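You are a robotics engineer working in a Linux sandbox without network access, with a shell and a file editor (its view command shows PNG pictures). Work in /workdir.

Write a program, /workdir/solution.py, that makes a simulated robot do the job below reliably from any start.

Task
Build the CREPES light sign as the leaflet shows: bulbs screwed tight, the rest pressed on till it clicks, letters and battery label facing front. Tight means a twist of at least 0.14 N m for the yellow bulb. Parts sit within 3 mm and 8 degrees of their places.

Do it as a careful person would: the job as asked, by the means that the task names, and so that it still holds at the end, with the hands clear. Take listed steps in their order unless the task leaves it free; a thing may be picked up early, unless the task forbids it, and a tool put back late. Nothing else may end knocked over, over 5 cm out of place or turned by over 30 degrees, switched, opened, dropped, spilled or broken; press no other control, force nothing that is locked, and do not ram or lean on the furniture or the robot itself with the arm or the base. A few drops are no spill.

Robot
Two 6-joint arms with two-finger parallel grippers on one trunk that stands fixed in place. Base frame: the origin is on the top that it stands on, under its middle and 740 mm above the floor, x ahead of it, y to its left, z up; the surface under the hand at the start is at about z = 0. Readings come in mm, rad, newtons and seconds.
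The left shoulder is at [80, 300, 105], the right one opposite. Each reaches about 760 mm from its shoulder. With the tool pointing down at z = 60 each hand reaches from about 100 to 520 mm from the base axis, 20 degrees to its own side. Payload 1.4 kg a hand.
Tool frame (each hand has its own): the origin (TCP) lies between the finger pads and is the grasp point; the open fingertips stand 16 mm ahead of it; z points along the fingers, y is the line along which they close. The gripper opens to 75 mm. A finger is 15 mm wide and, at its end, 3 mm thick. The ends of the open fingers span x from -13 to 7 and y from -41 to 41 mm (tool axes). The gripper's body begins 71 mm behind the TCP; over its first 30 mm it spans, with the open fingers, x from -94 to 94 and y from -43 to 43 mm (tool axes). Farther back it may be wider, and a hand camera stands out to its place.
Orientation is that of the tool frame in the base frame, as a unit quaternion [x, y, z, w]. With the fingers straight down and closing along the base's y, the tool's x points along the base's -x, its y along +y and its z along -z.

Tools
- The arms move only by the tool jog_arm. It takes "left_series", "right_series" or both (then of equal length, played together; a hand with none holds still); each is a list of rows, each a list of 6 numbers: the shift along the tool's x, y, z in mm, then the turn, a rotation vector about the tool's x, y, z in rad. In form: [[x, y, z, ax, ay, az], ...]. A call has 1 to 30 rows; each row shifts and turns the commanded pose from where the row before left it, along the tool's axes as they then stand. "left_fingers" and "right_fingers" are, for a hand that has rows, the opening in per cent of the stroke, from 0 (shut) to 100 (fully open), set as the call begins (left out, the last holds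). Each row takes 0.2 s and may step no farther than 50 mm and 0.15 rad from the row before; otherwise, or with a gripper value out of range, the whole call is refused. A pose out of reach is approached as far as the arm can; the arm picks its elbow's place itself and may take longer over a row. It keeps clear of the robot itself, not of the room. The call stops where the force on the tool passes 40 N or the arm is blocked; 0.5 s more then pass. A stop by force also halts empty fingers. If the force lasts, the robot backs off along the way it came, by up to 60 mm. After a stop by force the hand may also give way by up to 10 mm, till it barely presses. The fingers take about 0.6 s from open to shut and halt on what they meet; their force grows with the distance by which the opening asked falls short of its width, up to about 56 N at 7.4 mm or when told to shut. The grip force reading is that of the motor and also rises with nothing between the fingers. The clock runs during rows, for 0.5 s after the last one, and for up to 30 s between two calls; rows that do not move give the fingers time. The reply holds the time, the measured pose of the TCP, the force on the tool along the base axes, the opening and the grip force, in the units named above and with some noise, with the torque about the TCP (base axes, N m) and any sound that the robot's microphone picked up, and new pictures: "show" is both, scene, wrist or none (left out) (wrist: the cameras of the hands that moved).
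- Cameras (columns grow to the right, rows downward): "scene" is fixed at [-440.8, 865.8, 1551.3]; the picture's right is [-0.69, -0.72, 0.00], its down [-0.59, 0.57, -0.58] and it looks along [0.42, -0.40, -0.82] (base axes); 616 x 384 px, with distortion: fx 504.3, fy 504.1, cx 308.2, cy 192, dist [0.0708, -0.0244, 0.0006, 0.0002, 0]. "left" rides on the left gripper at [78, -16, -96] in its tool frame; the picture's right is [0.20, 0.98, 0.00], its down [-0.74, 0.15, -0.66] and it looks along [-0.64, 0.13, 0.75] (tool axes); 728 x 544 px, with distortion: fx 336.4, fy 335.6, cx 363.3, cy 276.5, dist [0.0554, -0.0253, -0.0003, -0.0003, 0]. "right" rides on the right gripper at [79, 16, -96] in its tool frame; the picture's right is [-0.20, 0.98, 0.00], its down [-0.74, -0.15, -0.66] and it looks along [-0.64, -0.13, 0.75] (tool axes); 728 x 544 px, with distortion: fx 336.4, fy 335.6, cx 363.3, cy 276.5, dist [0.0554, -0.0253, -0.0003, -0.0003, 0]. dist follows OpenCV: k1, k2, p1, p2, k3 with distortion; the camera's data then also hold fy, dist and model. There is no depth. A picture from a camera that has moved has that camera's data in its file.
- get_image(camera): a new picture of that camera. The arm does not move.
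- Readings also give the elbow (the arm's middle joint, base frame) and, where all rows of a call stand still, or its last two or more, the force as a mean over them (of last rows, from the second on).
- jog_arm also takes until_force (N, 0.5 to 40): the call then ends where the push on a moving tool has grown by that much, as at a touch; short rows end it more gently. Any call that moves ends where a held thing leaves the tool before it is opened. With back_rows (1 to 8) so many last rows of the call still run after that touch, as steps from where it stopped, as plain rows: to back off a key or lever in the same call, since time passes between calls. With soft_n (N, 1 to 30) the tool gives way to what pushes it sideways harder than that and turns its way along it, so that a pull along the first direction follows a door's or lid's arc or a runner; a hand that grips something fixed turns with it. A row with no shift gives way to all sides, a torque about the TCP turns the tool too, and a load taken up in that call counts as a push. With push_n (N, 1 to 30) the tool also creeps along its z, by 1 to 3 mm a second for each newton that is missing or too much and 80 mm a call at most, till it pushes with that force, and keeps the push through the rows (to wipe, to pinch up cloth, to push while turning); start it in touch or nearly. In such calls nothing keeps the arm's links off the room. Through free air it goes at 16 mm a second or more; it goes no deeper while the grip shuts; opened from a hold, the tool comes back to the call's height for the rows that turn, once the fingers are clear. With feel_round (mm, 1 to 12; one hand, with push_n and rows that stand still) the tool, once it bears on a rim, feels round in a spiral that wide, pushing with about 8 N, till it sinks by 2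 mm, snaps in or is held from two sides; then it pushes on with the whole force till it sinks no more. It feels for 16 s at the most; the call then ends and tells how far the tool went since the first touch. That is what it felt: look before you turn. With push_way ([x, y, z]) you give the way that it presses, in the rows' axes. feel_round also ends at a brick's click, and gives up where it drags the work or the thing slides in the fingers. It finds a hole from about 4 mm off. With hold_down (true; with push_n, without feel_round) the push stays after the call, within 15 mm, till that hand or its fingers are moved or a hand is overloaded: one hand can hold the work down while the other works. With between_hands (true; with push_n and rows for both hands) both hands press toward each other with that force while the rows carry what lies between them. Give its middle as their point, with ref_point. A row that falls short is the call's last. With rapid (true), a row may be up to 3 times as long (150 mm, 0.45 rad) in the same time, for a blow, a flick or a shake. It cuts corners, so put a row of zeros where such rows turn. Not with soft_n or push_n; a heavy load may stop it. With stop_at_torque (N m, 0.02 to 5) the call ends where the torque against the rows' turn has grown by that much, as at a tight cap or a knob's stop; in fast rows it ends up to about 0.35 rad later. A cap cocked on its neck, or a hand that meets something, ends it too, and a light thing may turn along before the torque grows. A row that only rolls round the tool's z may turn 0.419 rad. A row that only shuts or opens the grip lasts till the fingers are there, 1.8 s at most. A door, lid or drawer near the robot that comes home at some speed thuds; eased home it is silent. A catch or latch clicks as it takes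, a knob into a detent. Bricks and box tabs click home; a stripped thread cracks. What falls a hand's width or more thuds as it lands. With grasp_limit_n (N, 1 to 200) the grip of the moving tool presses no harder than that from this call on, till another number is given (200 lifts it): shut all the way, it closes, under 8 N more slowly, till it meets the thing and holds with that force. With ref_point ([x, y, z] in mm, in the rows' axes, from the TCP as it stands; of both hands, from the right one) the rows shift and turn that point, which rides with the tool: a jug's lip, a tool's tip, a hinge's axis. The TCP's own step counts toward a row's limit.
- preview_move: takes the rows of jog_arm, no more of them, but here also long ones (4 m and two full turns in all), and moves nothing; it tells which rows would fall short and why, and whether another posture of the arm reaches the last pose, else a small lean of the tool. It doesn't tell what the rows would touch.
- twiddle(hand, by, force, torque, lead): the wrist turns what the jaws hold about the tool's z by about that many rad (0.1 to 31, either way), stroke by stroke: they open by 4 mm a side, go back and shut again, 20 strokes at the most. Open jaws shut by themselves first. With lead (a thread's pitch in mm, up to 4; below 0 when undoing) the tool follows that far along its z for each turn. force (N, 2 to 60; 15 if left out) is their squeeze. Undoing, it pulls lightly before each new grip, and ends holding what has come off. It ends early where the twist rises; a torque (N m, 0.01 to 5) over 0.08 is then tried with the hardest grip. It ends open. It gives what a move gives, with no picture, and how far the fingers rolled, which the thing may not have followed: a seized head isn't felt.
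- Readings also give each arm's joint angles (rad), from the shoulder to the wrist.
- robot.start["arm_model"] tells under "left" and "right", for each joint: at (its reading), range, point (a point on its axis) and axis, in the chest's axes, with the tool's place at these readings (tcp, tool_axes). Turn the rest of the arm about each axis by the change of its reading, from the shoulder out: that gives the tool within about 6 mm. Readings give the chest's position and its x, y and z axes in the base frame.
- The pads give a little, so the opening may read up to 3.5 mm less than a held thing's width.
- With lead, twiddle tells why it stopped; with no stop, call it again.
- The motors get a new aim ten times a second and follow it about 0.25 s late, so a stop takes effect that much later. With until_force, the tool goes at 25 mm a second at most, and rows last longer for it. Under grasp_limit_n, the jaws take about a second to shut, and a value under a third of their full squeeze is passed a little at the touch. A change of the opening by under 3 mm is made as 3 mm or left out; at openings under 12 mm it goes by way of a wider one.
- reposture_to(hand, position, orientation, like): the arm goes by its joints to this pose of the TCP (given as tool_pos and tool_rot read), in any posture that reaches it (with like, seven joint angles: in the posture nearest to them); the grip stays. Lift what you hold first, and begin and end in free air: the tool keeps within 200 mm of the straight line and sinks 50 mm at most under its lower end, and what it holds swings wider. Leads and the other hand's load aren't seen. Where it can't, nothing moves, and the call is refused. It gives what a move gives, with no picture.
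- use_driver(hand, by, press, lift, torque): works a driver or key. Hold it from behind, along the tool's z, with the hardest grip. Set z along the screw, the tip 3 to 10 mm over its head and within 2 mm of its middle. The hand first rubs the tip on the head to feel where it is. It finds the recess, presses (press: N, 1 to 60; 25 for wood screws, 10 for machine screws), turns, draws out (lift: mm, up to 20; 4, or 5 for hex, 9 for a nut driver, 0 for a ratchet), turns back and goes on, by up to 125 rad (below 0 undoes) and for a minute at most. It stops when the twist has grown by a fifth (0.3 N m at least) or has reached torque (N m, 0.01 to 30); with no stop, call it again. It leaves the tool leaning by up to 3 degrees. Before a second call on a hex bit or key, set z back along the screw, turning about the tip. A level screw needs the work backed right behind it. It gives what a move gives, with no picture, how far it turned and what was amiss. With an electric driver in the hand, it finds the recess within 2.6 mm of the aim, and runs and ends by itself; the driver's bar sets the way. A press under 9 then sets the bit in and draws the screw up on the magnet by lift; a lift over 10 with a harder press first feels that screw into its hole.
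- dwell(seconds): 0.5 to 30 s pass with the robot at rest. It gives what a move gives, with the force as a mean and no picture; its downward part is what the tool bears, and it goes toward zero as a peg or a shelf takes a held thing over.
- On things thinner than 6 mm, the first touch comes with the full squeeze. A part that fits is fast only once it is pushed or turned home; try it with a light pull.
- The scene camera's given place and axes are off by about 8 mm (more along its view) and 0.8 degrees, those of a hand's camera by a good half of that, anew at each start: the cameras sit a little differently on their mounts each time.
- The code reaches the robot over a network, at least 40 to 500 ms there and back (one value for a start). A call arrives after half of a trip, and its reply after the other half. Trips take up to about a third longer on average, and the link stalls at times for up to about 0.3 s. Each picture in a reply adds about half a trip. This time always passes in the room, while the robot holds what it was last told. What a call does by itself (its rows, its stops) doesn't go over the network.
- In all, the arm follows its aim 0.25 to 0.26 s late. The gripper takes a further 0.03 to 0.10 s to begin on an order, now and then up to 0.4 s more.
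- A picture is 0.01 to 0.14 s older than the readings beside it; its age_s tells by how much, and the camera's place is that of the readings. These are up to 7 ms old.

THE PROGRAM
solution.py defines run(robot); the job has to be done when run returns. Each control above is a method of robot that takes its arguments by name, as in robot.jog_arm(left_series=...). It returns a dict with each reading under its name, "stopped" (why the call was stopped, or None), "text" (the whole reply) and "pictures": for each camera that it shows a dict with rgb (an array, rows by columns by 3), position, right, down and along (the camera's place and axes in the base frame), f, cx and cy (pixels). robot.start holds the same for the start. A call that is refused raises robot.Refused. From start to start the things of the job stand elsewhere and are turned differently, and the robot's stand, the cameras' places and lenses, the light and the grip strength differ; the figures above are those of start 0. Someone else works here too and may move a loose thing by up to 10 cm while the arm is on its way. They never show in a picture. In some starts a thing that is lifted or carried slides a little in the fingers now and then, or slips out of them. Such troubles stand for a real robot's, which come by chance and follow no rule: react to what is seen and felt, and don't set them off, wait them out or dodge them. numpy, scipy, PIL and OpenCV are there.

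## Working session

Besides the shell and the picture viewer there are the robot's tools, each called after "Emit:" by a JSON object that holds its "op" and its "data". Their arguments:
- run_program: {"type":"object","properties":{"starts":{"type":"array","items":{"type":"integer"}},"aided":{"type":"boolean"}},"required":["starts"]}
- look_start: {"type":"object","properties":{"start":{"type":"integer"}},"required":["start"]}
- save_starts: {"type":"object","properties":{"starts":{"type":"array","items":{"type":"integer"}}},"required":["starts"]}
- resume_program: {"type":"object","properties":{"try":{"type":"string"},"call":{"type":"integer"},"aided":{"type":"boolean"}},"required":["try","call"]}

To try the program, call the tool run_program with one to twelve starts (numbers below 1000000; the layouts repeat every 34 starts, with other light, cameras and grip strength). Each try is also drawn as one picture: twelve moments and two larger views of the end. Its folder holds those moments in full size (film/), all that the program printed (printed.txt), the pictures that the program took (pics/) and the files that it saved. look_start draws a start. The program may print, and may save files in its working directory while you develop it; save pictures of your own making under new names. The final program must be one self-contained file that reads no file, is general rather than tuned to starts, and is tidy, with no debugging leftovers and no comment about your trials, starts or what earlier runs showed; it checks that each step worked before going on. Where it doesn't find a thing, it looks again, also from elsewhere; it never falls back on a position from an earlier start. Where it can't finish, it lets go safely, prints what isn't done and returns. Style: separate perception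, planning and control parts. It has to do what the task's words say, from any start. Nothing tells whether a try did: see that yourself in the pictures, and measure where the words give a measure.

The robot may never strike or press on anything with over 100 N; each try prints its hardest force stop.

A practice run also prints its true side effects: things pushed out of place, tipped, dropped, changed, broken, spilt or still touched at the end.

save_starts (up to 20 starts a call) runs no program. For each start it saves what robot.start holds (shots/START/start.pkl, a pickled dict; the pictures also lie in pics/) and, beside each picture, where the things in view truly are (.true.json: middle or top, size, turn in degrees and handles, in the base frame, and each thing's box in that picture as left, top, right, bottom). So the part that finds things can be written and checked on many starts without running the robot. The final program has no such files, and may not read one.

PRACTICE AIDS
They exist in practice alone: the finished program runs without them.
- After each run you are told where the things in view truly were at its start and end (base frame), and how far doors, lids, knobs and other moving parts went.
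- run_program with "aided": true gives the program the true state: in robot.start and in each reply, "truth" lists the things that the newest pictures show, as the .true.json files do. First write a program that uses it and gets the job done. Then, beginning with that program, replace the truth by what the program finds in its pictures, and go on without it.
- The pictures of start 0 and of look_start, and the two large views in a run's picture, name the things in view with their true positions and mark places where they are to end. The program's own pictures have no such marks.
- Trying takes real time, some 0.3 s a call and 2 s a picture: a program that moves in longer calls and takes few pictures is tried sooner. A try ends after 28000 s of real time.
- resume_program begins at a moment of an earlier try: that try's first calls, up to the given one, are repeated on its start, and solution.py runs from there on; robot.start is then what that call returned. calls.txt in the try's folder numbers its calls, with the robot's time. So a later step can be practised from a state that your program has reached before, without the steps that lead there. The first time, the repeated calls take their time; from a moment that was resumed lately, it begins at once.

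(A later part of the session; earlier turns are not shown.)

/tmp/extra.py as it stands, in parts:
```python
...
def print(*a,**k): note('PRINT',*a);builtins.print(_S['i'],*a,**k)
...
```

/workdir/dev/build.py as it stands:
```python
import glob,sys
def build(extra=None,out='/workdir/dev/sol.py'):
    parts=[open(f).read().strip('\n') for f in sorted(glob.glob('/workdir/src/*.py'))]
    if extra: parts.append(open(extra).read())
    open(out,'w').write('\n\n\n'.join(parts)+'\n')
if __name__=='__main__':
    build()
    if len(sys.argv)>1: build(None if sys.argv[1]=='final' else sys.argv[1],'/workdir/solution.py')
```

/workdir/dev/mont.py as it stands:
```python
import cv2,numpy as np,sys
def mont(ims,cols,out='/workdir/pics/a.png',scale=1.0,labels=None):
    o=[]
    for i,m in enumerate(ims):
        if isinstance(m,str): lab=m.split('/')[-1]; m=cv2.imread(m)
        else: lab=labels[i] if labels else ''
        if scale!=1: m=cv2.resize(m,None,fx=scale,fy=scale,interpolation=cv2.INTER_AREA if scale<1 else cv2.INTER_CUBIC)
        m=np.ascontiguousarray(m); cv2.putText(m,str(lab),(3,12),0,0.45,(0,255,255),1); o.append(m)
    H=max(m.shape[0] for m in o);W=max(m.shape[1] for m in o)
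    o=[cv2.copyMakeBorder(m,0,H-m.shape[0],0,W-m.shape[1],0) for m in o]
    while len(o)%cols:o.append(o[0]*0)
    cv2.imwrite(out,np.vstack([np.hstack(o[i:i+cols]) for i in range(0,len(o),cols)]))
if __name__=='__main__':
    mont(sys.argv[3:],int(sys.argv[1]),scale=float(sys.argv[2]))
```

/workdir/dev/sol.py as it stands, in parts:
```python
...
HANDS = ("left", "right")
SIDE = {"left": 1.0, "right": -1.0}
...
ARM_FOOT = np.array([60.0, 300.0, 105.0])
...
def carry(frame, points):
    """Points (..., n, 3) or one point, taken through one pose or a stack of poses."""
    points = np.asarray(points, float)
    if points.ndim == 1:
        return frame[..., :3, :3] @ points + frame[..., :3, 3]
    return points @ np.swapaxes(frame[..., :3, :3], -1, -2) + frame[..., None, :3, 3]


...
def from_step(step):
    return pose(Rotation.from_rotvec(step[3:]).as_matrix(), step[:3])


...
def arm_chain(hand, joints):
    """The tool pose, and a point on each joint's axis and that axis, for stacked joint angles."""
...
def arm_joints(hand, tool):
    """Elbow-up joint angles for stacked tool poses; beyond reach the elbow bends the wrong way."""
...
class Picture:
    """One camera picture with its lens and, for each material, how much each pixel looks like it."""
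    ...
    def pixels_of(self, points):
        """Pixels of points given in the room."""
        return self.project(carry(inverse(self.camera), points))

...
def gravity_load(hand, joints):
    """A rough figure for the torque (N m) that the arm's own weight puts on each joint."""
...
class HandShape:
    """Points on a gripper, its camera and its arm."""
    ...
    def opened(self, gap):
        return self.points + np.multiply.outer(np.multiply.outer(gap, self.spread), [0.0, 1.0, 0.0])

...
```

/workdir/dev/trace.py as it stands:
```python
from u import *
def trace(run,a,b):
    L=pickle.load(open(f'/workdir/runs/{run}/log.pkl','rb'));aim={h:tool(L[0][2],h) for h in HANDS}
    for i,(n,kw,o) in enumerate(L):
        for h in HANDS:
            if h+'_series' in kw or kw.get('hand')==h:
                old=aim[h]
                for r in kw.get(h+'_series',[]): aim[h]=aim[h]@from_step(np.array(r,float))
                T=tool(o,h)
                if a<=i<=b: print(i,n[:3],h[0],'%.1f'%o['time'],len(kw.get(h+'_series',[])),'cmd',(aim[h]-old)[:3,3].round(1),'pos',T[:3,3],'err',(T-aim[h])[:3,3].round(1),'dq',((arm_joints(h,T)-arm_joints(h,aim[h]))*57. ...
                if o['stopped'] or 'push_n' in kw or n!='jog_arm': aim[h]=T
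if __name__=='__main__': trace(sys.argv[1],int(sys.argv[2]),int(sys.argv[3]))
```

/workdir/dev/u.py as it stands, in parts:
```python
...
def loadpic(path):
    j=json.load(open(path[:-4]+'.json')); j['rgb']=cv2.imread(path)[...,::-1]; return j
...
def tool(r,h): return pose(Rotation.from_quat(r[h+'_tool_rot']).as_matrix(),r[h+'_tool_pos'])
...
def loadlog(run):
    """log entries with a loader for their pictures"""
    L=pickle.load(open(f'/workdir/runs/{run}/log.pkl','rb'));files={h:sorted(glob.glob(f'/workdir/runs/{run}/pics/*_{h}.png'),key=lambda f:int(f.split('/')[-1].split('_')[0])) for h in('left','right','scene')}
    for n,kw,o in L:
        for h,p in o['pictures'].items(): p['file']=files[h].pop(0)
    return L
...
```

```bash
cd /workdir && grep -v "look \|  base \|things" runs/009_start13/notes.txt | cut -c1-150 | sed -n 14,75p
```

```text
37 158s   held  [ 0.2  0.1 -0.5 -0.   0.3  0. ] gap 26.70 0.45/48 0.46/47 0.46/47 0.46/47 0.46/47 0.46/47 0.46/47
37 158s   seat [ 1.1 -0.5 15.2 -0.  -0.3 -0. ] 0.64/277 TRUE [371.0, 174.0, 59.0] yaw 121.0 tilt 0
38 159s   held  [ 0.2  0.1 -0.4 -0.   0.3  0. ] gap 26.70 0.45/49 0.45/49 0.45/49 0.45/49 0.45/49 0.45/49 0.45/49
38 159s   seat [ 0.5 -0.3 15.2 -0.  -0.4 -0. ] 0.63/264 TRUE [372.0, 175.0, 59.0] yaw 121.0 tilt 0
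39 161s   lowered [ 0.7  0.8  1.7 -0.  -0.2  0.2] [-0.9, -0.4, 0.1]
40 163s   REPLY heard: snap
40 163s   push 16.00 [ 0.4  0.3 -2.3  0.1 -0.2  0. ] [-0.8, -3.0, 17.2]
41 165s   push 1.00 [ 0.5  0.7 -1.2  0.1 -0.1  0. ] [-2.8, 0.3, 3.8]
43 168s PLAN battery [ 556. -137.   15.] cpu 0.9
45 176s   sight battery 0.72 101 [ 0.6 -0.8  2.4 -0.1  0.4 -0. ]
47 183s   dragged right [-30.8 -62.8   0. ] 20.00
49 188s PLAN battery [ 537. -186.   15.] r/90>[ 210. -144.   15.]l r/55>[ 180. -120.    1.]u r/0>[ 365. -190.   30.]u cpu 2.6
50 193s   sight battery 0.76 101 [-1.5  1.6  1.5  0.1  0.7 -0.3]
52 197s   took 39.60 [ 0.1  0.  -0.1 -0.  -0.2  0. ] F [0.5, 0.2, -0.3]
54 207s   held  [ 0.2 -0.1 -1.5 -0.4 -2.  -0.3] gap 39.60 0.55/56 0.61/62 0.62/63 0.63/64 0.63/64 0.62/63 0.62/63
57 212s   put
57 212s PLAN battery [ 219. -179.   15.] r/55>[ 220. -180.    1.]u r/0>[ 365. -189.   30.]u cpu 1.1
58 219s   sight battery 0.97 71 [-1.4 -3.1 -3.   0.   0.  -0.3]
61 224s   took 39.90 [-3.  -0.  -0.8 -0.  -0.7  0. ] F [1.7, -5.2, 5.8]
63 232s   held  [ 1.9 -0.1 -0.8 -0.9  0.2  1.2] gap 39.90 0.89/55
66 238s   put
68 248s   sight battery 0.95 107 [ 1.   2.8  1.4  0.7 -0.6 -0. ]
68 248s   label (np.float64(-1.0), np.float64(1.0))
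68 248s PLAN battery [ 219. -182.   40.] r/125>[179. -72.  15.]l r/60>[ 180. -120.    1.]u r/0>[ 366. -189.   30.]u cpu 4.5
70 262s   sight battery 0.98 112 [ 1.7 -4.5  1.   0.3 -2.  -0.9]
72 265s   took 39.60 [ 0.2 -0.   0.3  0.  -0.  -0. ] F [-0.1, 0.1, 0.2]
74 274s   held  [ 0.9 -0.3 -1.2 -0.3  0.3  0.1] gap 39.60 0.97/61
77 279s   put
77 279s PLAN battery [159. -40.  15.] r/60>[ 180. -120.    1.]u r/0>[ 366. -190.   30.]u cpu 1.0
78 286s   sight battery 0.16 21 [-8.4 -0.1 11.  -0.   6.1 -0. ]
78 286s PRINT battery: the battery is not where it was
80 293s PLAN battery [118. -38.  15.] r/90>[ 210. -144.   15.]l r/55>[ 220. -180.    1.]u r/0>[ 366. -190.   30.]u cpu 2.5
81 300s   sight battery 0.91 121 [-2.1  0.9 -3.2  0.5  2.6 -0. ]
84 305s   took 39.60 [-0.2  0.  -0.9  0.  -0.1 -0. ] F [0.9, 0.3, 0.6]
86 314s   held  [ 0.4 -0.3 -1.2 -0.2 -0.6  0. ] gap 39.60 0.83/75
89 319s   put
89 319s PLAN battery [ 218. -180.   15.] r/55>[ 240. -260.    1.]u r/0>[ 366. -190.   30.]u cpu 0.9
90 326s   sight battery 1.00 73 [-0.5 -1.7 -0.5 -0.  -0.2 -0. ]
94 332s   took 39.60 [-3.2  0.  -0.3  0.  -0.8  0. ] F [0.4, -1.6, 5.7]
95 338s   held  [ 1.2 -0.3 -1.6 -0.4  0.2  0.1] gap 39.60 0.74/49
98 342s   put
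99 349s   sight battery 0.84 98 [ 0.4  6.2 -3.3  0.3  0.2 -5.8]
99 349s   label (np.float64(1.0), np.float64(1.0))
99 349s PLAN battery [ 235. -255.   35.] r/0>[ 366. -190.   30.]u cpu 0.8
100 352s   sight battery 0.77 103 [-0.9 -6.5  1.6 -0.   0.6  4.7]
103 358s   took 39.60 [-0.4  0.   0.2  0.   0.2 -0. ] F [-0.7, -0.2, -0.4]
104 363s   held  [ 1.6  0.1 -1.9 -0.3 -1.6 -1. ] gap 39.60 0.74/80
104 363s   seat [-0.6  6.2 31.5  2.  -0.   1.3] 0.78/511 TRUE [377.0, -179.0, 100.0] yaw -88.0 tilt 1
105 365s   held  [ 1.5  0.1 -1.7 -0.3 -1.6 -1. ] gap 39.60 0.75/82
105 365s   seat [ 0.7  0.9 27.1  0.3 -0.4 -0.1] 0.77/506 TRUE [373.0, -180.0, 95.0] yaw -90.0 tilt 1
106 366s   held  [ 1.5  0.1 -1.7 -0.3 -1.6 -1. ] gap 39.60 0.72/78
106 366s   seat [-1.   0.4 26.4 -0.   0.1 -0.2] 0.78/519 TRUE [372.0, -178.0, 95.0] yaw -90.0 tilt 1
107 368s   held  [ 1.5  0.1 -1.7 -0.3 -1.6 -1. ] gap 39.60 0.73/79
107 368s   seat [-0.4 -0.5 25.6 -0.3  0.  -0.3] 0.76/504 TRUE [372.0, -179.0, 94.0] yaw -90.0 tilt 1
108 370s   lowered [-0.8  0.7  3.9  0.6  0.3 -0.1] [2.5, 0.9, 11.1]
109 372s   REPLY heard: snap
109 372s   push 16.00 [-1.1  0.4 -1.4  0.4  0.3 -0.1] [0.1, 0.3, 8.8]
110 374s   push 1.00 [-0.9  0.3 -0.6  0.3  0.2 -0.1] [-0.1, 0.6, 0.9]
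112 377s PLAN letter 1 (C) [559. 394.  13.] l/65>[220. 240.   0.]u l/21>[460. 140.  62.]u cpu 1.1
114 384s   sight C 0.67 171 [ 1.6 -2.3 -2.4 -0.4 -0.5  0. ]
116 388s   took 44.40 [ 0.8  0.  -0.2 -0.   0.1 -0. ] F [0.7, 1.3, 0.1]
117 395s   held  [-1.3  0.6 -0.4 -0.1  0.5 -0.1] gap 44.40 0.44/123 0.45/121 0.45/121 0.45/121 0.45/121 0.45/121 0.45/121
```

View /workdir/pics/a.png

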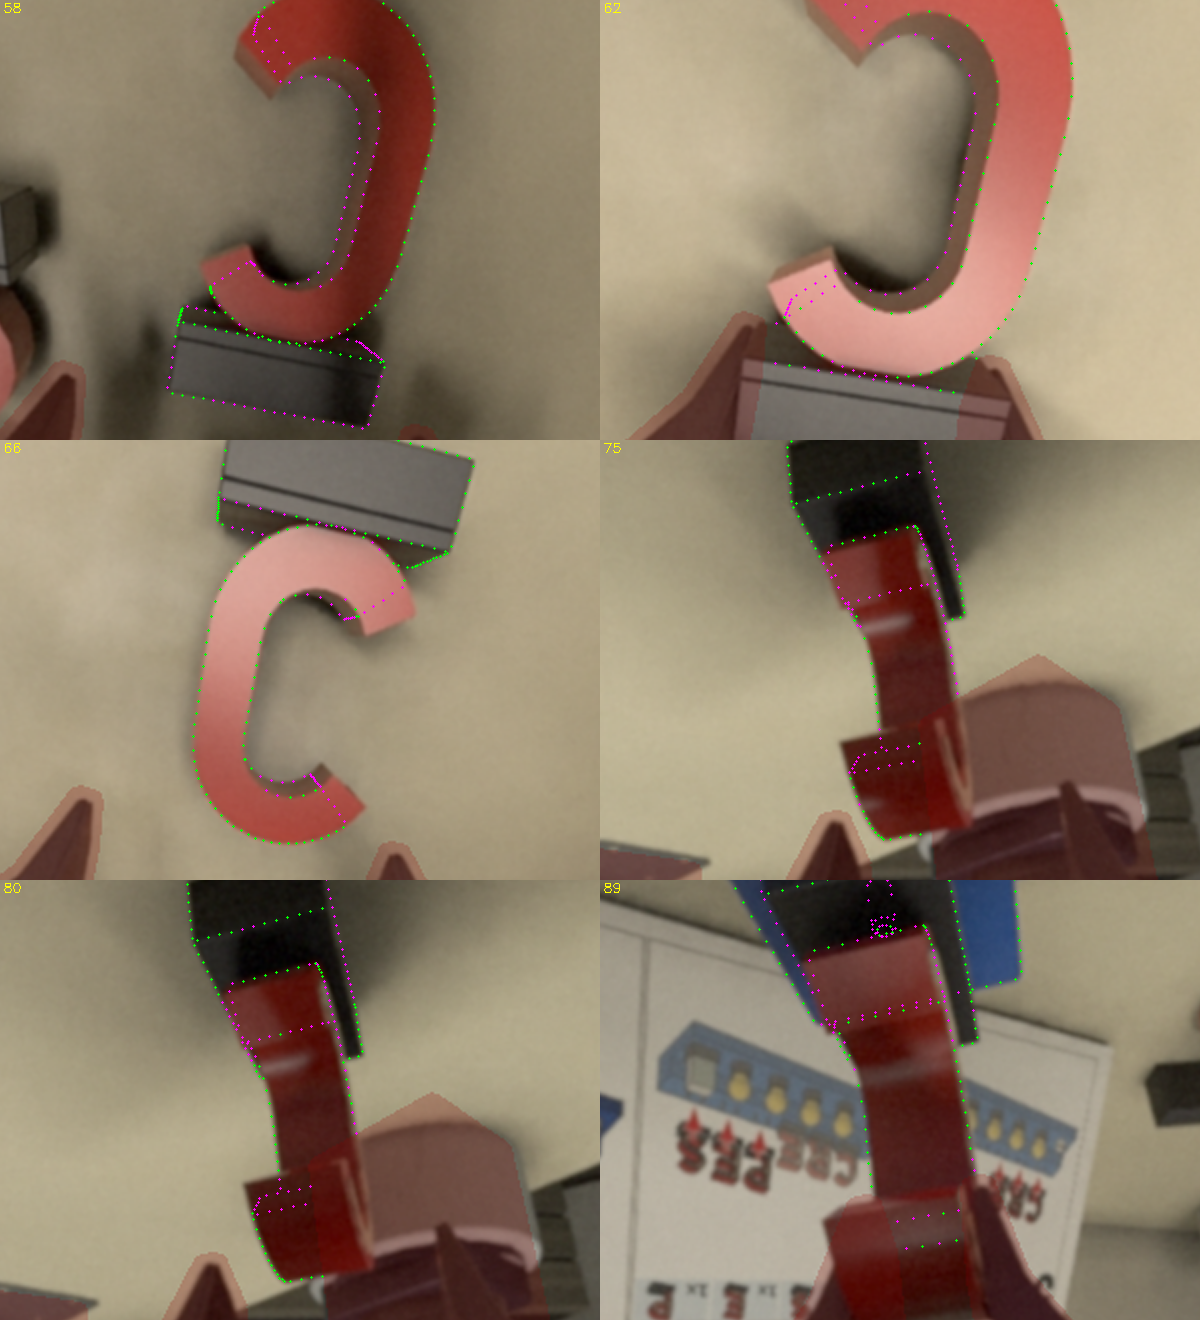

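```bash
cd /workdir && for s in 22 1; do echo == $s; grep "PLAN\|push\|lowered\|PRINT\|snap\|sight\|took" runs/009_start$s/notes.txt | cut -c1-150 | head -48; done
```

```text
== 22
21 91s PLAN letter 4 (P) [575. 304.  13.] cpu 0.4
23 116s   sight P 0.78 204 [ 0.7  0.5  1.2  0.4 -0.2  0.2]
27 126s PLAN letter 4 (P) [524. 220.  13.] l/110>[189. 138.  16.]l l/60>[ 160. -120.    0.]u r/28>[414.  14.  62.]u cpu 2.3
28 132s   sight P 0.69 155 [-1.  -0.1  0.2  0.  -0.1 -0.1]
31 137s   took 49.40 [-0.2  0.  -1.4  0.  -0.3  0. ] F [-1.2, -0.2, 0.7]
36 151s PLAN letter 4 (P) [199. 179.  13.] l/60>[ 160. -120.    0.]u r/28>[414.  14.  62.]u cpu 1.4
37 158s   sight P 0.82 173 [1.9 1.9 2.8 0.1 0.4 0.5]
40 163s   took 45.20 [ 0.5  0.   0.   0.  -0.4  0. ] F [-1.0, -0.4, 0.8]
45 176s PLAN letter 4 (P) [ 157. -125.   44.] r/28>[414.  14.  62.]u cpu 0.5
47 186s   sight P 0.60 123 [-4.1  3.7 -0.5 -1.1  0.6 -0.1]
49 190s   took 19.50 [-1.1  0.  -0.4 -0.   0.2  0. ] F [-0.1, 0.3, 0.3]
53 198s   lowered [ 0.3 -0.3  1.6  0.1  0.1 -0.1] [1.5, 1.2, 3.7]
54 200s   REPLY heard: snap
54 200s   push 16.00 [-0.7  0.3 -1.8  0.8  0.8 -0.2] [-0.4, -3.3, 11.9]
55 201s   push 1.00 [-1.3  0.8 -0.7  0.6  0.8 -0.2] [-2.6, -2.6, 1.2]
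57 204s PLAN letter 5 (E) [255. 532.  13.] l/60>[ 160. -120.    0.]u r/21>[413. -48.  62.]u cpu 2.3
59 214s   sight E 0.62 154 [-2.8  3.  -5.3  0.1 -0.5  0.1]
61 217s   took 44.50 [-0.9  0.  -2.3 -0.  -0.1 -0. ] F [3.1, -0.3, 0.7]
65 228s PLAN letter 5 (E) [ 159. -124.   44.] r/21>[414. -50.  62.]u cpu 1.6
67 239s   sight E 0.65 189 [-4.7  5.4 -1.6 -0.3  0.2 -0.8]
70 244s   took 19.50 [-1.7  0.  -1.2 -0.   0.1  0. ] F [-0.3, 0.3, 0.4]
76 256s   lowered [ 0.4  0.8  1.1 -0.1  0.1 -0. ] [2.0, 0.6, 3.3]
77 258s   push 16.00 [ 0.9  0.8 -1.6  0.5  0.5 -0.1] [-0.5, -0.6, 16.2]
78 260s   REPLY heard: snap
78 260s   push 22.00 [-1.3  0.8 -3.5  0.8  1.2 -0.2] [-0.3, -1.4, 19.4]
79 262s   push 1.00 [-1.3  1.  -1.3  0.2  0.7 -0.1] [-3.1, -2.5, 0.2]
81 264s PLAN letter 6 (S) [498.  -0.  13.] cpu 0.4
85 281s PLAN letter 6 (S) [498.  -0.  13.] cpu 0.5
87 294s PLAN letter 6 (S) [498.  -0.  13.] cpu 0.5
90 306s PLAN letter 6 (S) [498.  -0.  13.] cpu 0.4
93 315s PLAN letter 6 (S) [498.  -0.  13.] cpu 0.4
97 332s PLAN letter 6 (S) [498.  -0.  13.] cpu 0.4
101 348s PLAN letter 6 (S) [498.  -0.  13.] cpu 0.5
105 365s PLAN letter 6 (S) [498.  -0.  13.] cpu 0.4
109 379s PLAN letter 6 (S) [498.  -0.  13.] cpu 0.5
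112 391s PLAN letter 6 (S) [498.  -0.  13.] cpu 0.5
116 406s PLAN letter 6 (S) [498.  -0.  13.] cpu 0.4
120 425s PLAN letter 6 (S) [498.  -0.  13.] cpu 0.5
121 430s   sight S 0.65 178 [ 2.8 -0.2 -0.4 -0.1 -0.6  0.4]
125 440s PLAN letter 6 (S) [519. -60.  13.] r/80>[ 242. -191.   16.]l l/70>[ 160. -120.    0.]u r/13>[ 413. -111.   62.]u cpu 0.8
126 445s   sight S 0.62 169 [-5.5  0.1 -1.8  0.3  0.9  0.1]
130 451s   took 42.10 [ 0.5  0.   0.3 -0.   0.2  0. ] F [1.3, 0.9, -0.6]
134 462s PLAN letter 6 (S) [ 199. -183.   13.] r/60>[ 560. -280.    0.]u r/21>[ 413. -111.   62.]u cpu 0.7
135 469s   sight S 0.67 150 [-5.3  2.7 -1.4 -0.   0.3 -0.3]
138 473s PRINT letter 6 (S): the S was not gripped
138 473s PLAN letter 6 (S) [ 202. -179.   15.] r/65>[220. -80.   0.]u r/13>[ 413. -112.   62.]u cpu 0.7
139 474s   sight S 0.72 178 [-1.7 -0.3 -0.9  0.1  0.1 -0.4]
142 478s PRINT letter 6 (S): the S was not gripped
== 1
23 99s PLAN letter 2 (R) [324. 224.  13.] l/100>[158. -82.  16.]l r/70>[160. 120.   0.]u l/28>[520.  56.  62.]u cpu 3.5
25 131s   sight R 0.71 204 [-1.3  1.7  3.4  0.  -0.5 -0.2]
28 137s   took 49.50 [-0.1  0.  -1.1 -0.  -0.   0. ] F [-0.1, 0.2, 0.0]
32 147s PLAN letter 2 (R) [ 177. -119.   13.] r/70>[160. 120.   0.]u l/28>[519.  57.  62.]u cpu 1.5
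34 158s   sight R 0.66 142 [ 0.5  0.6 -9.4  0.  -0.3 -0.6]
36 163s   took 45.30 [ 0.4  0.  -0.8 -0.   0.4  0. ] F [-0.3, 0.4, 0.1]
40 175s PLAN letter 2 (R) [161. 122.  44.] l/28>[519.  57.  62.]u cpu 0.6
42 186s   sight R 0.94 121 [ 2.8  7.7  2.6  0.2 -0.4 -0.6]
44 190s   took 19.50 [-0.6  0.   0.  -0.   0.1 -0. ] F [-0.7, 1.3, 0.1]
48 201s   lowered [-0.1  0.1  2.9  0.3 -0.2  0.2] [1.5, -1.1, 3.0]
49 203s   push 16.00 [ 6.4  0.9 -1.2  0.7 -2.4  0.3] [-0.8, 4.5, 12.0]
50 205s   push 22.00 [11.4  1.  -3.6  0.5 -4.6  0.3] [-1.0, 8.6, 19.2]
51 208s   push 28.00 [16.4 -0.2 -7.7  0.2 -6.8  0.2] [-3.7, 11.7, 23.4]
51 208s PRINT letter 2 (R): a move was refused: 34.0 is not a number from 1 to 30
55 219s PLAN letter 2 (R) [480. 281.  44.] l/35>[517.  58.  62.]u cpu 0.5
56 223s   sight R 0.70 135 [-1.   0.8 -2.5  0.1  0.5  1.7]
59 228s PRINT letter 2 (R): the R was not gripped
59 228s PLAN letter 2 (R) [480. 282.  41.] l/28>[517.  58.  62.]u cpu 0.7
60 231s   sight R 0.72 119 [ 1.9 -0.8 -0.4  0.3  0.3 -0.5]
63 236s PRINT letter 2 (R): the R was not gripped
63 236s PLAN letter 2 (R) [480. 280.  41.] l/42>[517.  59.  62.]u cpu 0.6
64 243s   sight R 0.65 136 [-3.1  3.1  1.6  0.2  0.2  4.4]
67 249s PRINT letter 2 (R): the R was not gripped
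67 249s PLAN letter 2 (R) [482. 284.  43.] l/42>[517.  59.  62.]u cpu 0.6
68 256s   sight R 0.58 116 [-0.2 -1.3 -0.5  0.1  0.5 -4.2]
71 262s PRINT letter 2 (R): the R was not gripped
71 262s PLAN letter 2 (R) [481. 283.  43.] l/32>[517.  59.  62.]u cpu 0.5
72 267s   sight R 0.65 228 [-0.   1.2  1.9 -0.1  0.3  0. ]
72 267s PRINT letter 2 (R): the R has turned out to be the C
72 267s PLAN letter 2 (R) [184. 384.  13.] l/65>[420. 360.   0.]u l/28>[517.  59.  62.]u cpu 0.7
73 272s   sight R 0.28 58 [ 2.   1.8 -7.9  0.1  0.2  0.2]
73 272s PRINT letter 2 (R): the R has turned out to be the C
73 272s PLAN letter 2 (R) [481. 283.  43.] l/35>[517.  59.  62.]u cpu 0.5
74 277s   sight R 0.64 122 [ 1.2 -0.9 -1.2  0.2  0.3  0.1]
77 283s PRINT letter 2 (R): the R was not gripped
77 283s PLAN letter 2 (R) [480. 281.  42.] l/50>[300. 260.   0.]u l/28>[517.  59.  62.]u cpu 0.6
78 290s   sight R 0.62 144 [-1.3  1.5  0.7 -0.1  0.4  0.8]
78 290s PRINT letter 2 (R): the R has turned out to be the P
78 290s PLAN letter 2 (R) [587. 267.  13.] cpu 0.5
79 296s   sight R 0.69 193 [-10.2  -1.6  -5.8   0.    0.8  -0.2]
79 296s PRINT letter 2 (R): the R has turned out to be the P
79 296s PLAN letter 2 (R) [480. 281.  42.] l/35>[300. 460.   0.]u l/28>[517.  59.  62.]u cpu 0.6
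80 302s   sight R 0.58 125 [-1.6  1.   1.5  0.   0.2  0. ]
83 307s PRINT letter 2 (R): the R was not gripped
83 307s PLAN letter 2 (R) [481. 283.  43.] l/28>[340. 320.   0.]u l/28>[517.  59.  62.]u cpu 0.6
84 310s   sight R 0.71 154 [ 1.5 -1.3 -0.2 -0.1  0.2  0.6]
87 315s PRINT letter 2 (R): the R was not gripped
87 315s PLAN letter 2 (R) [480. 281.  43.] l/21>[300. 460.   0.]u l/28>[517.  59.  62.]u cpu 0.6
```

```bash
cd /workdir/dev && python3 trace.py 009_start1 56 63 | cut -c1-200;  python3 trace.py 009_start22 135 142 | cut -c1-200; python3 - <<'E'
from u import *
for run,cs in (('009_start1',(57,58,61,62)),('009_start22',(136,137,140,141)),('009_start3',(108,109,112,113))):
    L=loadlog(run)
    for c in cs:
        n,kw,o=L[c];h=[h for h in HANDS if h+'_series' in kw][0];print(run,c,o[h+'_finger_gap'],o[h+'_finger_force'],o['stopped'],kw.get(h+'_fingers'))
E
grep -v "look " ../runs/009_start22/notes.txt | sed -n '/^131 /,/^135 /p' | cut -c1-170; grep -v "look " ../runs/009_start1/notes.txt | sed -n '/^52 /,/^56 /p' | cut -c1-170
```

```text
56 jog l 222.6 11 cmd [-5.3 38.9  0.1] pos [467.4 304.8 111.1] err [-0.2  9.6 -1.2] dq [ 0.7 -1.2 -1.5  0.6  6.9  1.4] F [-2.2, -1.6, -0.7] {'left_fingers': 56.0}
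57 jog l 225.5 8 cmd [  6.2 -22.9 -36.7] pos [472.9 285.6  73.2] err [-0.9 13.3 -2.5] dq [ 0.1 -1.2 -1.3  1.2  7.1 -0.1] F [-0.6, 0.7, 0.6] {}
58 jog l 226.7 1 cmd [0. 0. 0.] pos [472.8 285.6  73.1] err [-1.  13.3 -2.6] dq [ 0.1 -1.2 -1.3  1.1  7.1 -0.1] F [-1.3, 0.4, 1.2] {'left_fingers': 56.0}
59 jog l 228.1 2 cmd [-7.  32.2 34.2] pos [467.5 312.4 107.6] err [ 0.8  7.9 -2.2] dq [ 1.  -0.9 -1.1  0.1  6.4  1.5] F [0.2, 0.4, -1.4] {}
60 jog l 230.6 4 cmd [  1.4 -12.7   1.6] pos [468.1 301.  110.2] err [-0.   9.1 -1.3] dq [ 1.  -1.2 -1.1  0.2  7.1  1. ] F [0.7, -0.4, 0.7] {'left_fingers': 56.0}
61 jog l 233.5 8 cmd [  4.7 -21.5 -37.2] pos [471.2 284.2  71.6] err [-1.7 13.8 -2.7] dq [ 0.3 -1.  -1.1  1.1  7.  -0.1] F [-0.6, -0.2, 0.4] {}
62 jog l 234.7 1 cmd [0. 0. 0.] pos [471.1 284.1  71.5] err [-1.8 13.7 -2.8] dq [ 0.3 -1.  -1.   1.   7.  -0.1] F [1.1, -0.2, 0.4] {'left_fingers': 56.0}
63 jog l 236.1 2 cmd [-6.4 28.3 36.1] pos [467.3 305.6 107.1] err [ 0.8  6.9 -3.3] dq [ 1.3 -0.3 -1.2  0.4  6.3  1.5] F [0.2, -0.5, -1.5] {}
135 jog r 468.9 29 cmd [-13.8   1.7  -4.5] pos [ 145.6 -168.7   65.2] err [ 2.1 -1.7 11.1] dq [-0.5 -1.5 -1.4  3.2  0.3 -0.2] F [0.8, -0.5, 0.6] {'right_fingers': 85.33333333333333}
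136 jog r 470.6 6 cmd [ 24.8  -1.1 -32.6] pos [ 149.3 -166.9   65. ] err [-19.    1.3  43.5] dq [ 6.  -3.7 -8.3 16.4 -1.9  7.5] F [-0.4, 0.4, 0.5] {}
137 jog r 471.5 1 cmd [0. 0. 0.] pos [ 149.3 -166.9   65. ] err [-19.    1.3  43.5] dq [ 6.  -3.7 -8.3 16.4 -1.9  7.5] F [-0.2, -0.1, 0.0] {'right_fingers': 85.33333333333333}
138 jog r 472.8 3 cmd [-41.5   7.5  78.5] pos [ 115.9 -159.6  131.3] err [-10.9   1.   31.3] dq [ 3.1 -0.1 -6.8  9.  -1.1  3. ] F [0.6, -0.5, -0.7] {}
139 jog r 474.4 6 cmd [ 22.5  -2.9 -41. ] pos [ 116.  -159.5  131.3] err [-33.3   4.1  72.3] dq [ 12.6   3.6 -16.2  23.2   0.   15.2] F [0.2, -0.1, -0.8] {'right_fingers': 85.33333333333333}
140 jog r 475.6 16 cmd [ 20.8  -3.3 -37.6] pos [ 115.8 -159.4  131.3] err [-54.4   7.4 109.8] dq [ 19.6   1.1 -23.8  37.2  -1.3  23.6] F [0.7, -1.5, -0.5] {}
141 jog r 476.5 1 cmd [0. 0. 0.] pos [ 115.8 -159.4  131.3] err [-54.4   7.4 109.8] dq [ 19.6   1.1 -23.8  37.2  -1.3  23.6] F [0.4, -0.8, -0.4] {'right_fingers': 85.33333333333333}
142 jog r 477.5 8 cmd [-77.   14.1 143.8] pos [ 115.4 -158.4  131.5] err [ 22.2  -5.7 -33.7] dq [-5.1 14.6  4.9  0.7  2.2 -5.3] F [-0.3, 0.0, 0.1] {}
009_start1 57 41.7 0.0 None None
009_start1 58 41.7 0.1 None 56.0
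009_start1 61 41.7 0.1 None None
009_start1 62 41.7 0.1 None 56.0
009_start22 136 64.2 0.0 None None
009_start22 137 64.2 0.1 None 85.33333333333333
009_start22 140 64.2 0.1 None None
009_start22 141 64.2 0.0 None 85.33333333333333
009_start3 108 41.8 0.0 None None
009_start3 109 41.8 0.2 None 56.0
009_start3 112 41.8 0.1 None None
009_start3 113 41.8 0.1 None 56.0
131 456s   held  [-1.   0.9 -2.1  0.1 -0.4 -0.3] gap 42.10 0.68/161 0.67/160 0.67/160 0.67/160 0.67/160 0.67/160 0.67/160
134 462s   put
134 462s PLAN letter 6 (S) [ 199. -183.   13.] r/60>[ 560. -280.    0.]u r/21>[ 413. -111.   62.]u cpu 0.7
135 469s   sight S 0.67 150 [-5.3  2.7 -1.4 -0.   0.3 -0.3]
52 212s   held SLID [-5.7  0.3  1.1  0.2 24.9  0.1] gap 19.50 0.28/38 0.63/110 0.62/109 0.30/57 0.63/109 0.28/53 0.63/108
55 219s   put
55 219s PLAN letter 2 (R) [480. 281.  44.] l/35>[517.  58.  62.]u cpu 0.5
56 223s   sight R 0.70 135 [-1.   0.8 -2.5  0.1  0.5  1.7]
```

```bash
cd /workdir && cat runs/009_start*/notes.txt | grep REPLY | sed 's/^[0-9]* [0-9]*s *//' | sed 's/[0-9.]\+/N/g' | sort | uniq -c | sort -rn | cut -c1-260 | head -20; cd dev; python3 - <<'E'
from u import *
L=loadlog('009_start22')
for c in (136,140): print({k:v for k,v in L[c][2].items() if k not in('text','truth','pictures') and not k.startswith('left')});print(L[c][2]['text'][-300:])
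E
python3 trace.py 009_start1 47 55 | cut -c1-200; cat /workdir/runs/009_start22/calls.txt | sed -n 134,139p | cut -c1-300
```

```text
    169 REPLY stops so far: N
     30 REPLY stopped in row N (left hand): the torque grew by the amount asked; the commanded pose is now the measured one
     12 REPLY stopped in row N (left hand): the held thing left the tool; the commanded pose is now the measured one
      5 REPLY heard: snap
      2 REPLY the left forearm leant on something, up to N N | stops so far: N
      1 REPLY the right forearm leant on something, up to N N | stops so far: N | stopped in row N (right hand): the arm was blocked (forearm on something outside); the commanded pose is now the measured one
      1 REPLY the right forearm leant on something, up to N N | stops so far: N
      1 REPLY the left forearm leant on something, up to N N
{'stopped': None, 'time': 470.6, 'right_tool_pos': [149.3, -166.9, 65.0], 'right_tool_rot': [0.947, -0.125, 0.291, 0.051], 'right_wrist_force': [-0.4, 0.4, 0.5], 'right_torque': [0.0, 0.03, -0.01], 'right_finger_gap': 64.2, 'right_finger_force': 0.0, 'right_joint angles': [1.775, -0.175, 0.0, 2.47, 1.168, 2.086, -1.019], 'right_elbow': [65.0, -326.1, 364.9], 'right hand out of reach, approached as far as the arm can': "row 3 (row 3: the arm would meet the robot's body; short by 6.0 mm and 0.0 rad)", "right joints allow a turn about the tool's z of": [1.047, -0.349], 'chest position': [-0.2, 0.0, 105.0], 'chest axes': [[1.0, 0.0, 0.0], [0.0, 1.0, 0.0], [0.0, 0.0, 1.0]]}
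ght hand out of reach, approached as far as the arm can: row 3 (row 3: the arm would meet the robot's body; short by 6.0 mm and 0.0 rad)
right joints allow a turn about the tool's z of: [1.047, -0.349]
chest position: [-0.2, 0.0, 105.0]
chest axes: [[1.0, 0.0, 0.0], [0.0, 1.0, 0.0], [0.0, 0.0, 1.0]]
{'stopped': None, 'time': 475.6, 'right_tool_pos': [115.8, -159.4, 131.3], 'right_tool_rot': [0.945, -0.125, 0.296, 0.056], 'right_wrist_force': [0.7, -1.5, -0.5], 'right_torque': [0.03, 0.0, 0.01], 'right_finger_gap': 64.2, 'right_finger_force': 0.1, 'right_joint angles': [1.941, -0.164, 0.0, 2.197, 1.527, 2.03, -0.84], 'right_elbow': [68.1, -321.9, 364.9], 'right hand out of reach, approached as far as the arm can': 'row 1 (row 1: joint 4 at its end (1 is at the shoulder); short by 38.0 mm and 0.052 rad)', "right joints allow a turn about the tool's z of": [0.175, 0.0], 'chest position': [-0.2, 0.0, 105.0], 'chest axes': [[1.0, 0.0, 0.0], [0.0, 1.0, 0.0], [0.0, 0.0, 1.0]]}
nd out of reach, approached as far as the arm can: row 1 (row 1: joint 4 at its end (1 is at the shoulder); short by 38.0 mm and 0.052 rad)
right joints allow a turn about the tool's z of: [0.175, 0.0]
chest position: [-0.2, 0.0, 105.0]
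chest axes: [[1.0, 0.0, 0.0], [0.0, 1.0, 0.0], [0.0, 0.0, 1.0]]
47 jog l 198.9 2 cmd [-2.5  0.1 -2. ] pos [507.4  50.1 149.9] err [-0.9 -0.2 -2.6] dq [ 0.   0.3 -0.   0.2 -0.1 -0.3] F [3.9, -1.0, 0.5] {}
48 jog l 201.0 3 cmd [ -0.4   0.1 -11.6] pos [506.6  50.5 141.1] err [-1.3  0.1  0.3] dq [-0.  -0.3  0.4 -0.  -0.1 -0.1] F [1.5, -1.1, 3.0] {}
49 jog l 203.2 6 cmd [0. 0. 0.] pos [507.   47.1 137. ] err [-0.9 -3.3 -3.8] dq [-0.1 -1.8  5.1 -4.7 -2.   0.3] F [-0.8, 4.5, 12.0] {'push_n': 16.0}
50 jog l 205.4 6 cmd [0. 0. 0.] pos [507.6  45.2 134.7] err [ 0.6 -1.9 -2.3] dq [-0.4 -0.6  2.6 -2.8 -2.2  0.2] F [-1.0, 8.6, 19.2] {'push_n': 22.0}
51 jog l 207.6 6 cmd [0. 0. 0.] pos [507.   43.  130.6] err [-0.6 -2.2 -4.1] dq [-0.3 -0.6  3.1 -3.1 -2.1  0.1] F [-3.7, 11.7, 23.4] {'push_n': 28.0}
52 jog l 212.1 14 cmd [-34.3 207.5 -36. ] pos [471.5 261.7  87.7] err [-1.2 11.2 -6.9] dq [ 0.7 -0.3 -0.8  0.8  6.8  0.8] F [0.3, 0.4, -0.7] {}
53 jog l 216.0 12 cmd [  0.9  -4.4 -19.1] pos [473.1 258.5  74.9] err [-0.5 12.4 -0.6] dq [ 0.9 -0.3 -0.6  0.8  6.4  0.9] F [-0.2, 1.0, 11.5] {}
54 jog l 217.4 1 cmd [0. 0. 0.] pos [472.6 258.5  70.4] err [-1.  12.4 -5.1] dq [ 1.   0.4 -0.8  1.   6.8  1. ] F [0.0, 0.7, -0.5] {'left_fingers': 56.0}
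55 jog l 218.8 2 cmd [-0.7 10.2 36.8] pos [471.8 264.3 105.9] err [-1.1  8.  -6.4] dq [1.5 0.4 0.1 0.3 6.3 1.2] F [0.4, 0.0, 0.6] {}
134 461.7 s jog_arm
135 468.9 s jog_arm
136 470.6 s jog_arm
137 471.5 s jog_arm
138 472.8 s jog_arm
139 474.4 s jog_arm
```

```bash
cd /workdir/dev && python3 - <<'E'
from u import *
im=cv2.imread('../start0/pics/000_scene.png');j=loadpic('../start0/pics/000_scene.png');p=Picture(j)
z=4;big=cv2.resize(im,None,fx=z,fy=z,interpolation=cv2.INTER_CUBIC)
for P in [(0,0,0),(0,0,105),(60,300,0),(60,-300,0),(60,300,105),(149,-167,0),(100,0,0),(0,150,0),(0,-150,0)]:
    u=(p.pixels_of(np.array([P],float))[0]+.5)*z;cv2.circle(big,tuple(np.int32(u)),3,(0,0,255),-1);cv2.putText(big,str(P),tuple(np.int32(u)+5),0,.4,(0,0,255))
c=np.int32(p.pixels_of(np.array([[0,0,60.]]))[0]*z);cv2.imwrite('../pics/a.png',big[max(0,c[1]-380):c[1]+320,c[0]-450:c[0]+450])
E
cat ../runs/009_start*/notes.txt | grep -c . ; python3 - <<'E'
import pickle,glob,collections
C=collections.Counter()
for f in sorted(glob.glob('/workdir/runs/00[5-9]*/log.pkl')):
    try:L=pickle.load(open(f,'rb'))
    except Exception as e: continue
    for i,(n,kw,o) in enumerate(L):
        for k in o:
            if 'out of reach' in k:
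                h=k.split()[0];C[f]+=1
                if C[f]<4: print(f[14:27],i,h,o[h+'_tool_pos'],o[k][:120])
print(C)
E
```

```text
1749
007_start29/l 57 left [407.2, 150.0, 140.0] row 1 (row 1: the arm can't take that pose from this posture; short by 0.0 mm and 0.052 rad)
008_start13/l 33 right [370.2, 44.2, 96.6] row 6 (row 6: joint 4 at its end (1 is at the shoulder); short by 2.0 mm and 0.07 rad)
008_start13/l 34 right [368.7, 45.4, 92.2] row 1 (row 1: joint 4 at its end (1 is at the shoulder); short by 4.0 mm and 0.122 rad)
008_start13/l 36 right [369.0, 45.5, 84.8] row 1 (row 1: joint 4 at its end (1 is at the shoulder); short by 1.0 mm and 0.122 rad)
009_start0/lo 71 right [166.5, 164.9, 111.7] row 4 (row 4: joint 4 at its end (1 is at the shoulder); short by 5.0 mm and 0.035 rad)
009_start0/lo 72 right [166.4, 164.7, 110.8] row 2 (row 2: joint 4 at its end (1 is at the shoulder); short by 5.0 mm and 0.035 rad)
009_start0/lo 73 right [166.0, 164.0, 108.1] row 2 (row 2: joint 4 at its end (1 is at the shoulder); short by 4.0 mm and 0.035 rad)
009_start13/l 98 right [215.6, -224.7, 81.0] row 2 (row 2: joint 6 at its end (1 is at the shoulder); short by 5.0 mm and 0.0 rad)
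009_start13/l 121 left [195.2, 221.4, 93.8] row 1 (row 1: the arm would meet the robot's body; short by 13.0 mm and 0.052 rad)
009_start13/l 122 left [193.0, 225.0, 95.2] row 1 (row 1: the arm would meet the robot's body; short by 1.0 mm and 0.052 rad)
009_start22/l 135 right [145.6, -168.7, 65.2] row 28 (row 28: the arm would meet the robot's body; short by 12.0 mm and 0.0 rad)
009_start22/l 136 right [149.3, -166.9, 65.0] row 3 (row 3: the arm would meet the robot's body; short by 6.0 mm and 0.0 rad)
009_start22/l 138 right [115.9, -159.6, 131.3] row 3 (row 3: joint 4 at its end (1 is at the shoulder); short by 14.0 mm and 0.0 rad)
Counter({'/workdir/runs/009_start0/log.pkl': 98, '/workdir/runs/009_start13/log.pkl': 12, '/workdir/runs/009_start22/log.pkl': 11, '/workdir/runs/008_start13/log.pkl': 3, '/workdir/runs/007_start29/log.pkl': 1})
```

View /workdir/pics/a.png

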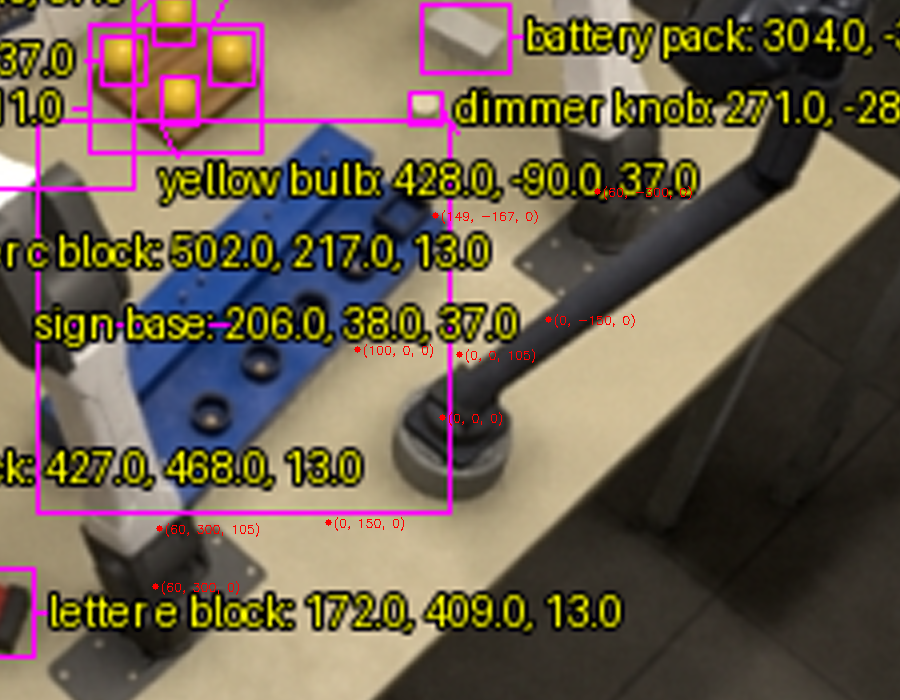

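```bash
cd /workdir/dev && python3 - <<'E'
from u import *
for run,c,h in (('009_start22',135,'right'),('009_start22',136,'right'),('009_start13',121,'left'),('009_start13',122,'left')):
    L=pickle.load(open(f'../runs/{run}/log.pkl','rb'));o=L[c][2];T=tool(o,h);q=arm_joints(h,T);_,P,_=arm_chain(h,q)
    S=HandShape(h);pts=carry(T,S.opened(o[h+'_finger_gap']))
    foot=ARM_FOOT*[1,SIDE[h],1]
    d0=np.hypot(*pts[:,:2].T);d1=norm(pts[:,:2]-foot[:2],axis=1)
    print(run,c,q*57.3,'knuckle',P[3],'wrist',P[4],'\n  post',d0.min().round(),pts[d0.argmin()],S.points[d0.argmin()],'foot',d1.min().round(),pts[d1.argmin()],S.points[d1.argmin()])
E
cat > k1.py <<'E'
from u import *
rows=[]
for f in sorted(glob.glob('/workdir/runs/00[5-9]*/log.pkl')):
    L=pickle.load(open(f,'rb'));aim={h:tool(L[0][2],h) for h in HANDS};ok={h:True for h in HANDS}
    for i,(n,kw,o) in enumerate(L):
        if 'left_tool_pos' not in o: continue
        for h in HANDS:
            if h+'_series' in kw or kw.get('hand')==h:
                for r in kw.get(h+'_series',[]): aim[h]=aim[h]@from_step(np.array(r,float))
                T=tool(o,h)
                if n!='jog_arm' or 'push_n' in kw or 'soft_n' in kw or any('out of reach' in k for k in o): ok[h]=False
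                if o['stopped']: aim[h]=T;ok[h]=False
                elif ok[h]:
                    q=arm_joints(h,T);_,P,A=arm_chain(h,q);F=np.array(o[h+'_wrist_force']);M=np.array(o[h+'_torque'])
                    tau=np.sum(A*(np.cross((T[:3,3]-P)/1000,F)+M),1)
                    rows.append(np.r_[q-arm_joints(h,aim[h]),tau,gravity_load(h,q),norm(F),int(f.split('/')[-2][:3])*100+int(f.split('/')[-2][9:])+.5*(h=='left')])
R=np.array(rows);print(len(R),(R[:,18]>6).sum())
for j in range(6):
    ids=np.unique(R[:,19]);X=np.c_[R[:,j],R[:,12+j]];y=R[:,6+j]
    w=np.ones(len(y))
    for it in range(10):
        c=np.linalg.lstsq(X*w[:,None],y*w,rcond=None)[0];r=y-X@c;w=1/np.sqrt(1+(r/(2*np.median(abs(r))))**2)
    big=abs(y)>np.percentile(abs(y),97)
    print(j+1,'K %.1f g %.3f res %.3f'%(*c,np.median(abs(r))),'tau std %.2f dq std %.2f deg'%(y.std(),57.3*R[:,j].std()),'big:',np.round(np.percentile(y[big]/R[big,j],[10,50,90]),1))
E
python3 k1.py
```

```text
009_start22 135 [103.39  -9.97 141.73  67.52 119.44 -56.59] knuckle [  14.41 -108.34  246.67] wrist [  20.06 -132.09  176.81] 
  post 94.0 [ 13.87 -92.59 199.78] [ -44.  -36. -195.] foot 97.0 [ 103.09 -212.96  126.24] [ 10.  23. -66.]
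009_start22 136 [101.74  -9.98 141.51  66.94 119.54 -58.33] knuckle [  19.86 -106.7   247.56] wrist [  24.62 -129.63  177.36] 
  post 92.0 [ 18.71 -90.07 200.27] [ -44.  -36. -195.] foot 101.0 [ 107.06 -210.88  126.43] [ 10.  23. -66.]
009_start13 121 [ 84.17  18.57 135.07  82.7  132.66 -25.45] knuckle [ 87.09  34.76 162.42] wrist [ 80.83  96.03 121.4 ] 
  post 85.0 [ 52.84  66.1  100.27] [ -80.    0. -195.] foot 110.0 [131.83 217.09 125.46] [  9.4 -23.2 -54.6]
009_start13 122 [ 86.76  18.3  137.69  82.51 133.47 -26.47] knuckle [ 74.56  43.   156.35] wrist [ 70.99 105.97 117.66] 
  post 88.0 [ 61.92  62.97 103.57] [ -69.5   25.5 -195. ] foot 104.0 [129.67 223.19 127.17] [  9.4 -23.2 -54.6]
774 34
1 K -0.7 g 0.000 res 0.131 tau std 0.36 dq std 0.25 deg big: [-263.1  264.7  449.6]
2 K 3.4 g -0.000 res 0.182 tau std 0.86 dq std 0.40 deg big: [-2320.2   441.   1324.4]
3 K 1.9 g -0.016 res 0.337 tau std 0.74 dq std 0.68 deg big: [ -48.9  313.  1534. ]
4 K 1.7 g -0.081 res 0.211 tau std 0.37 dq std 0.86 deg big: [-89.8  25.7 331.7]
5 K 3.4 g -0.053 res 0.070 tau std 0.12 dq std 0.44 deg big: [-22.4  19.5  44.2]
6 K 0.9 g -0.000 res 0.041 tau std 0.07 dq std 0.42 deg big: [-149.3   13.6   79.8]
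```

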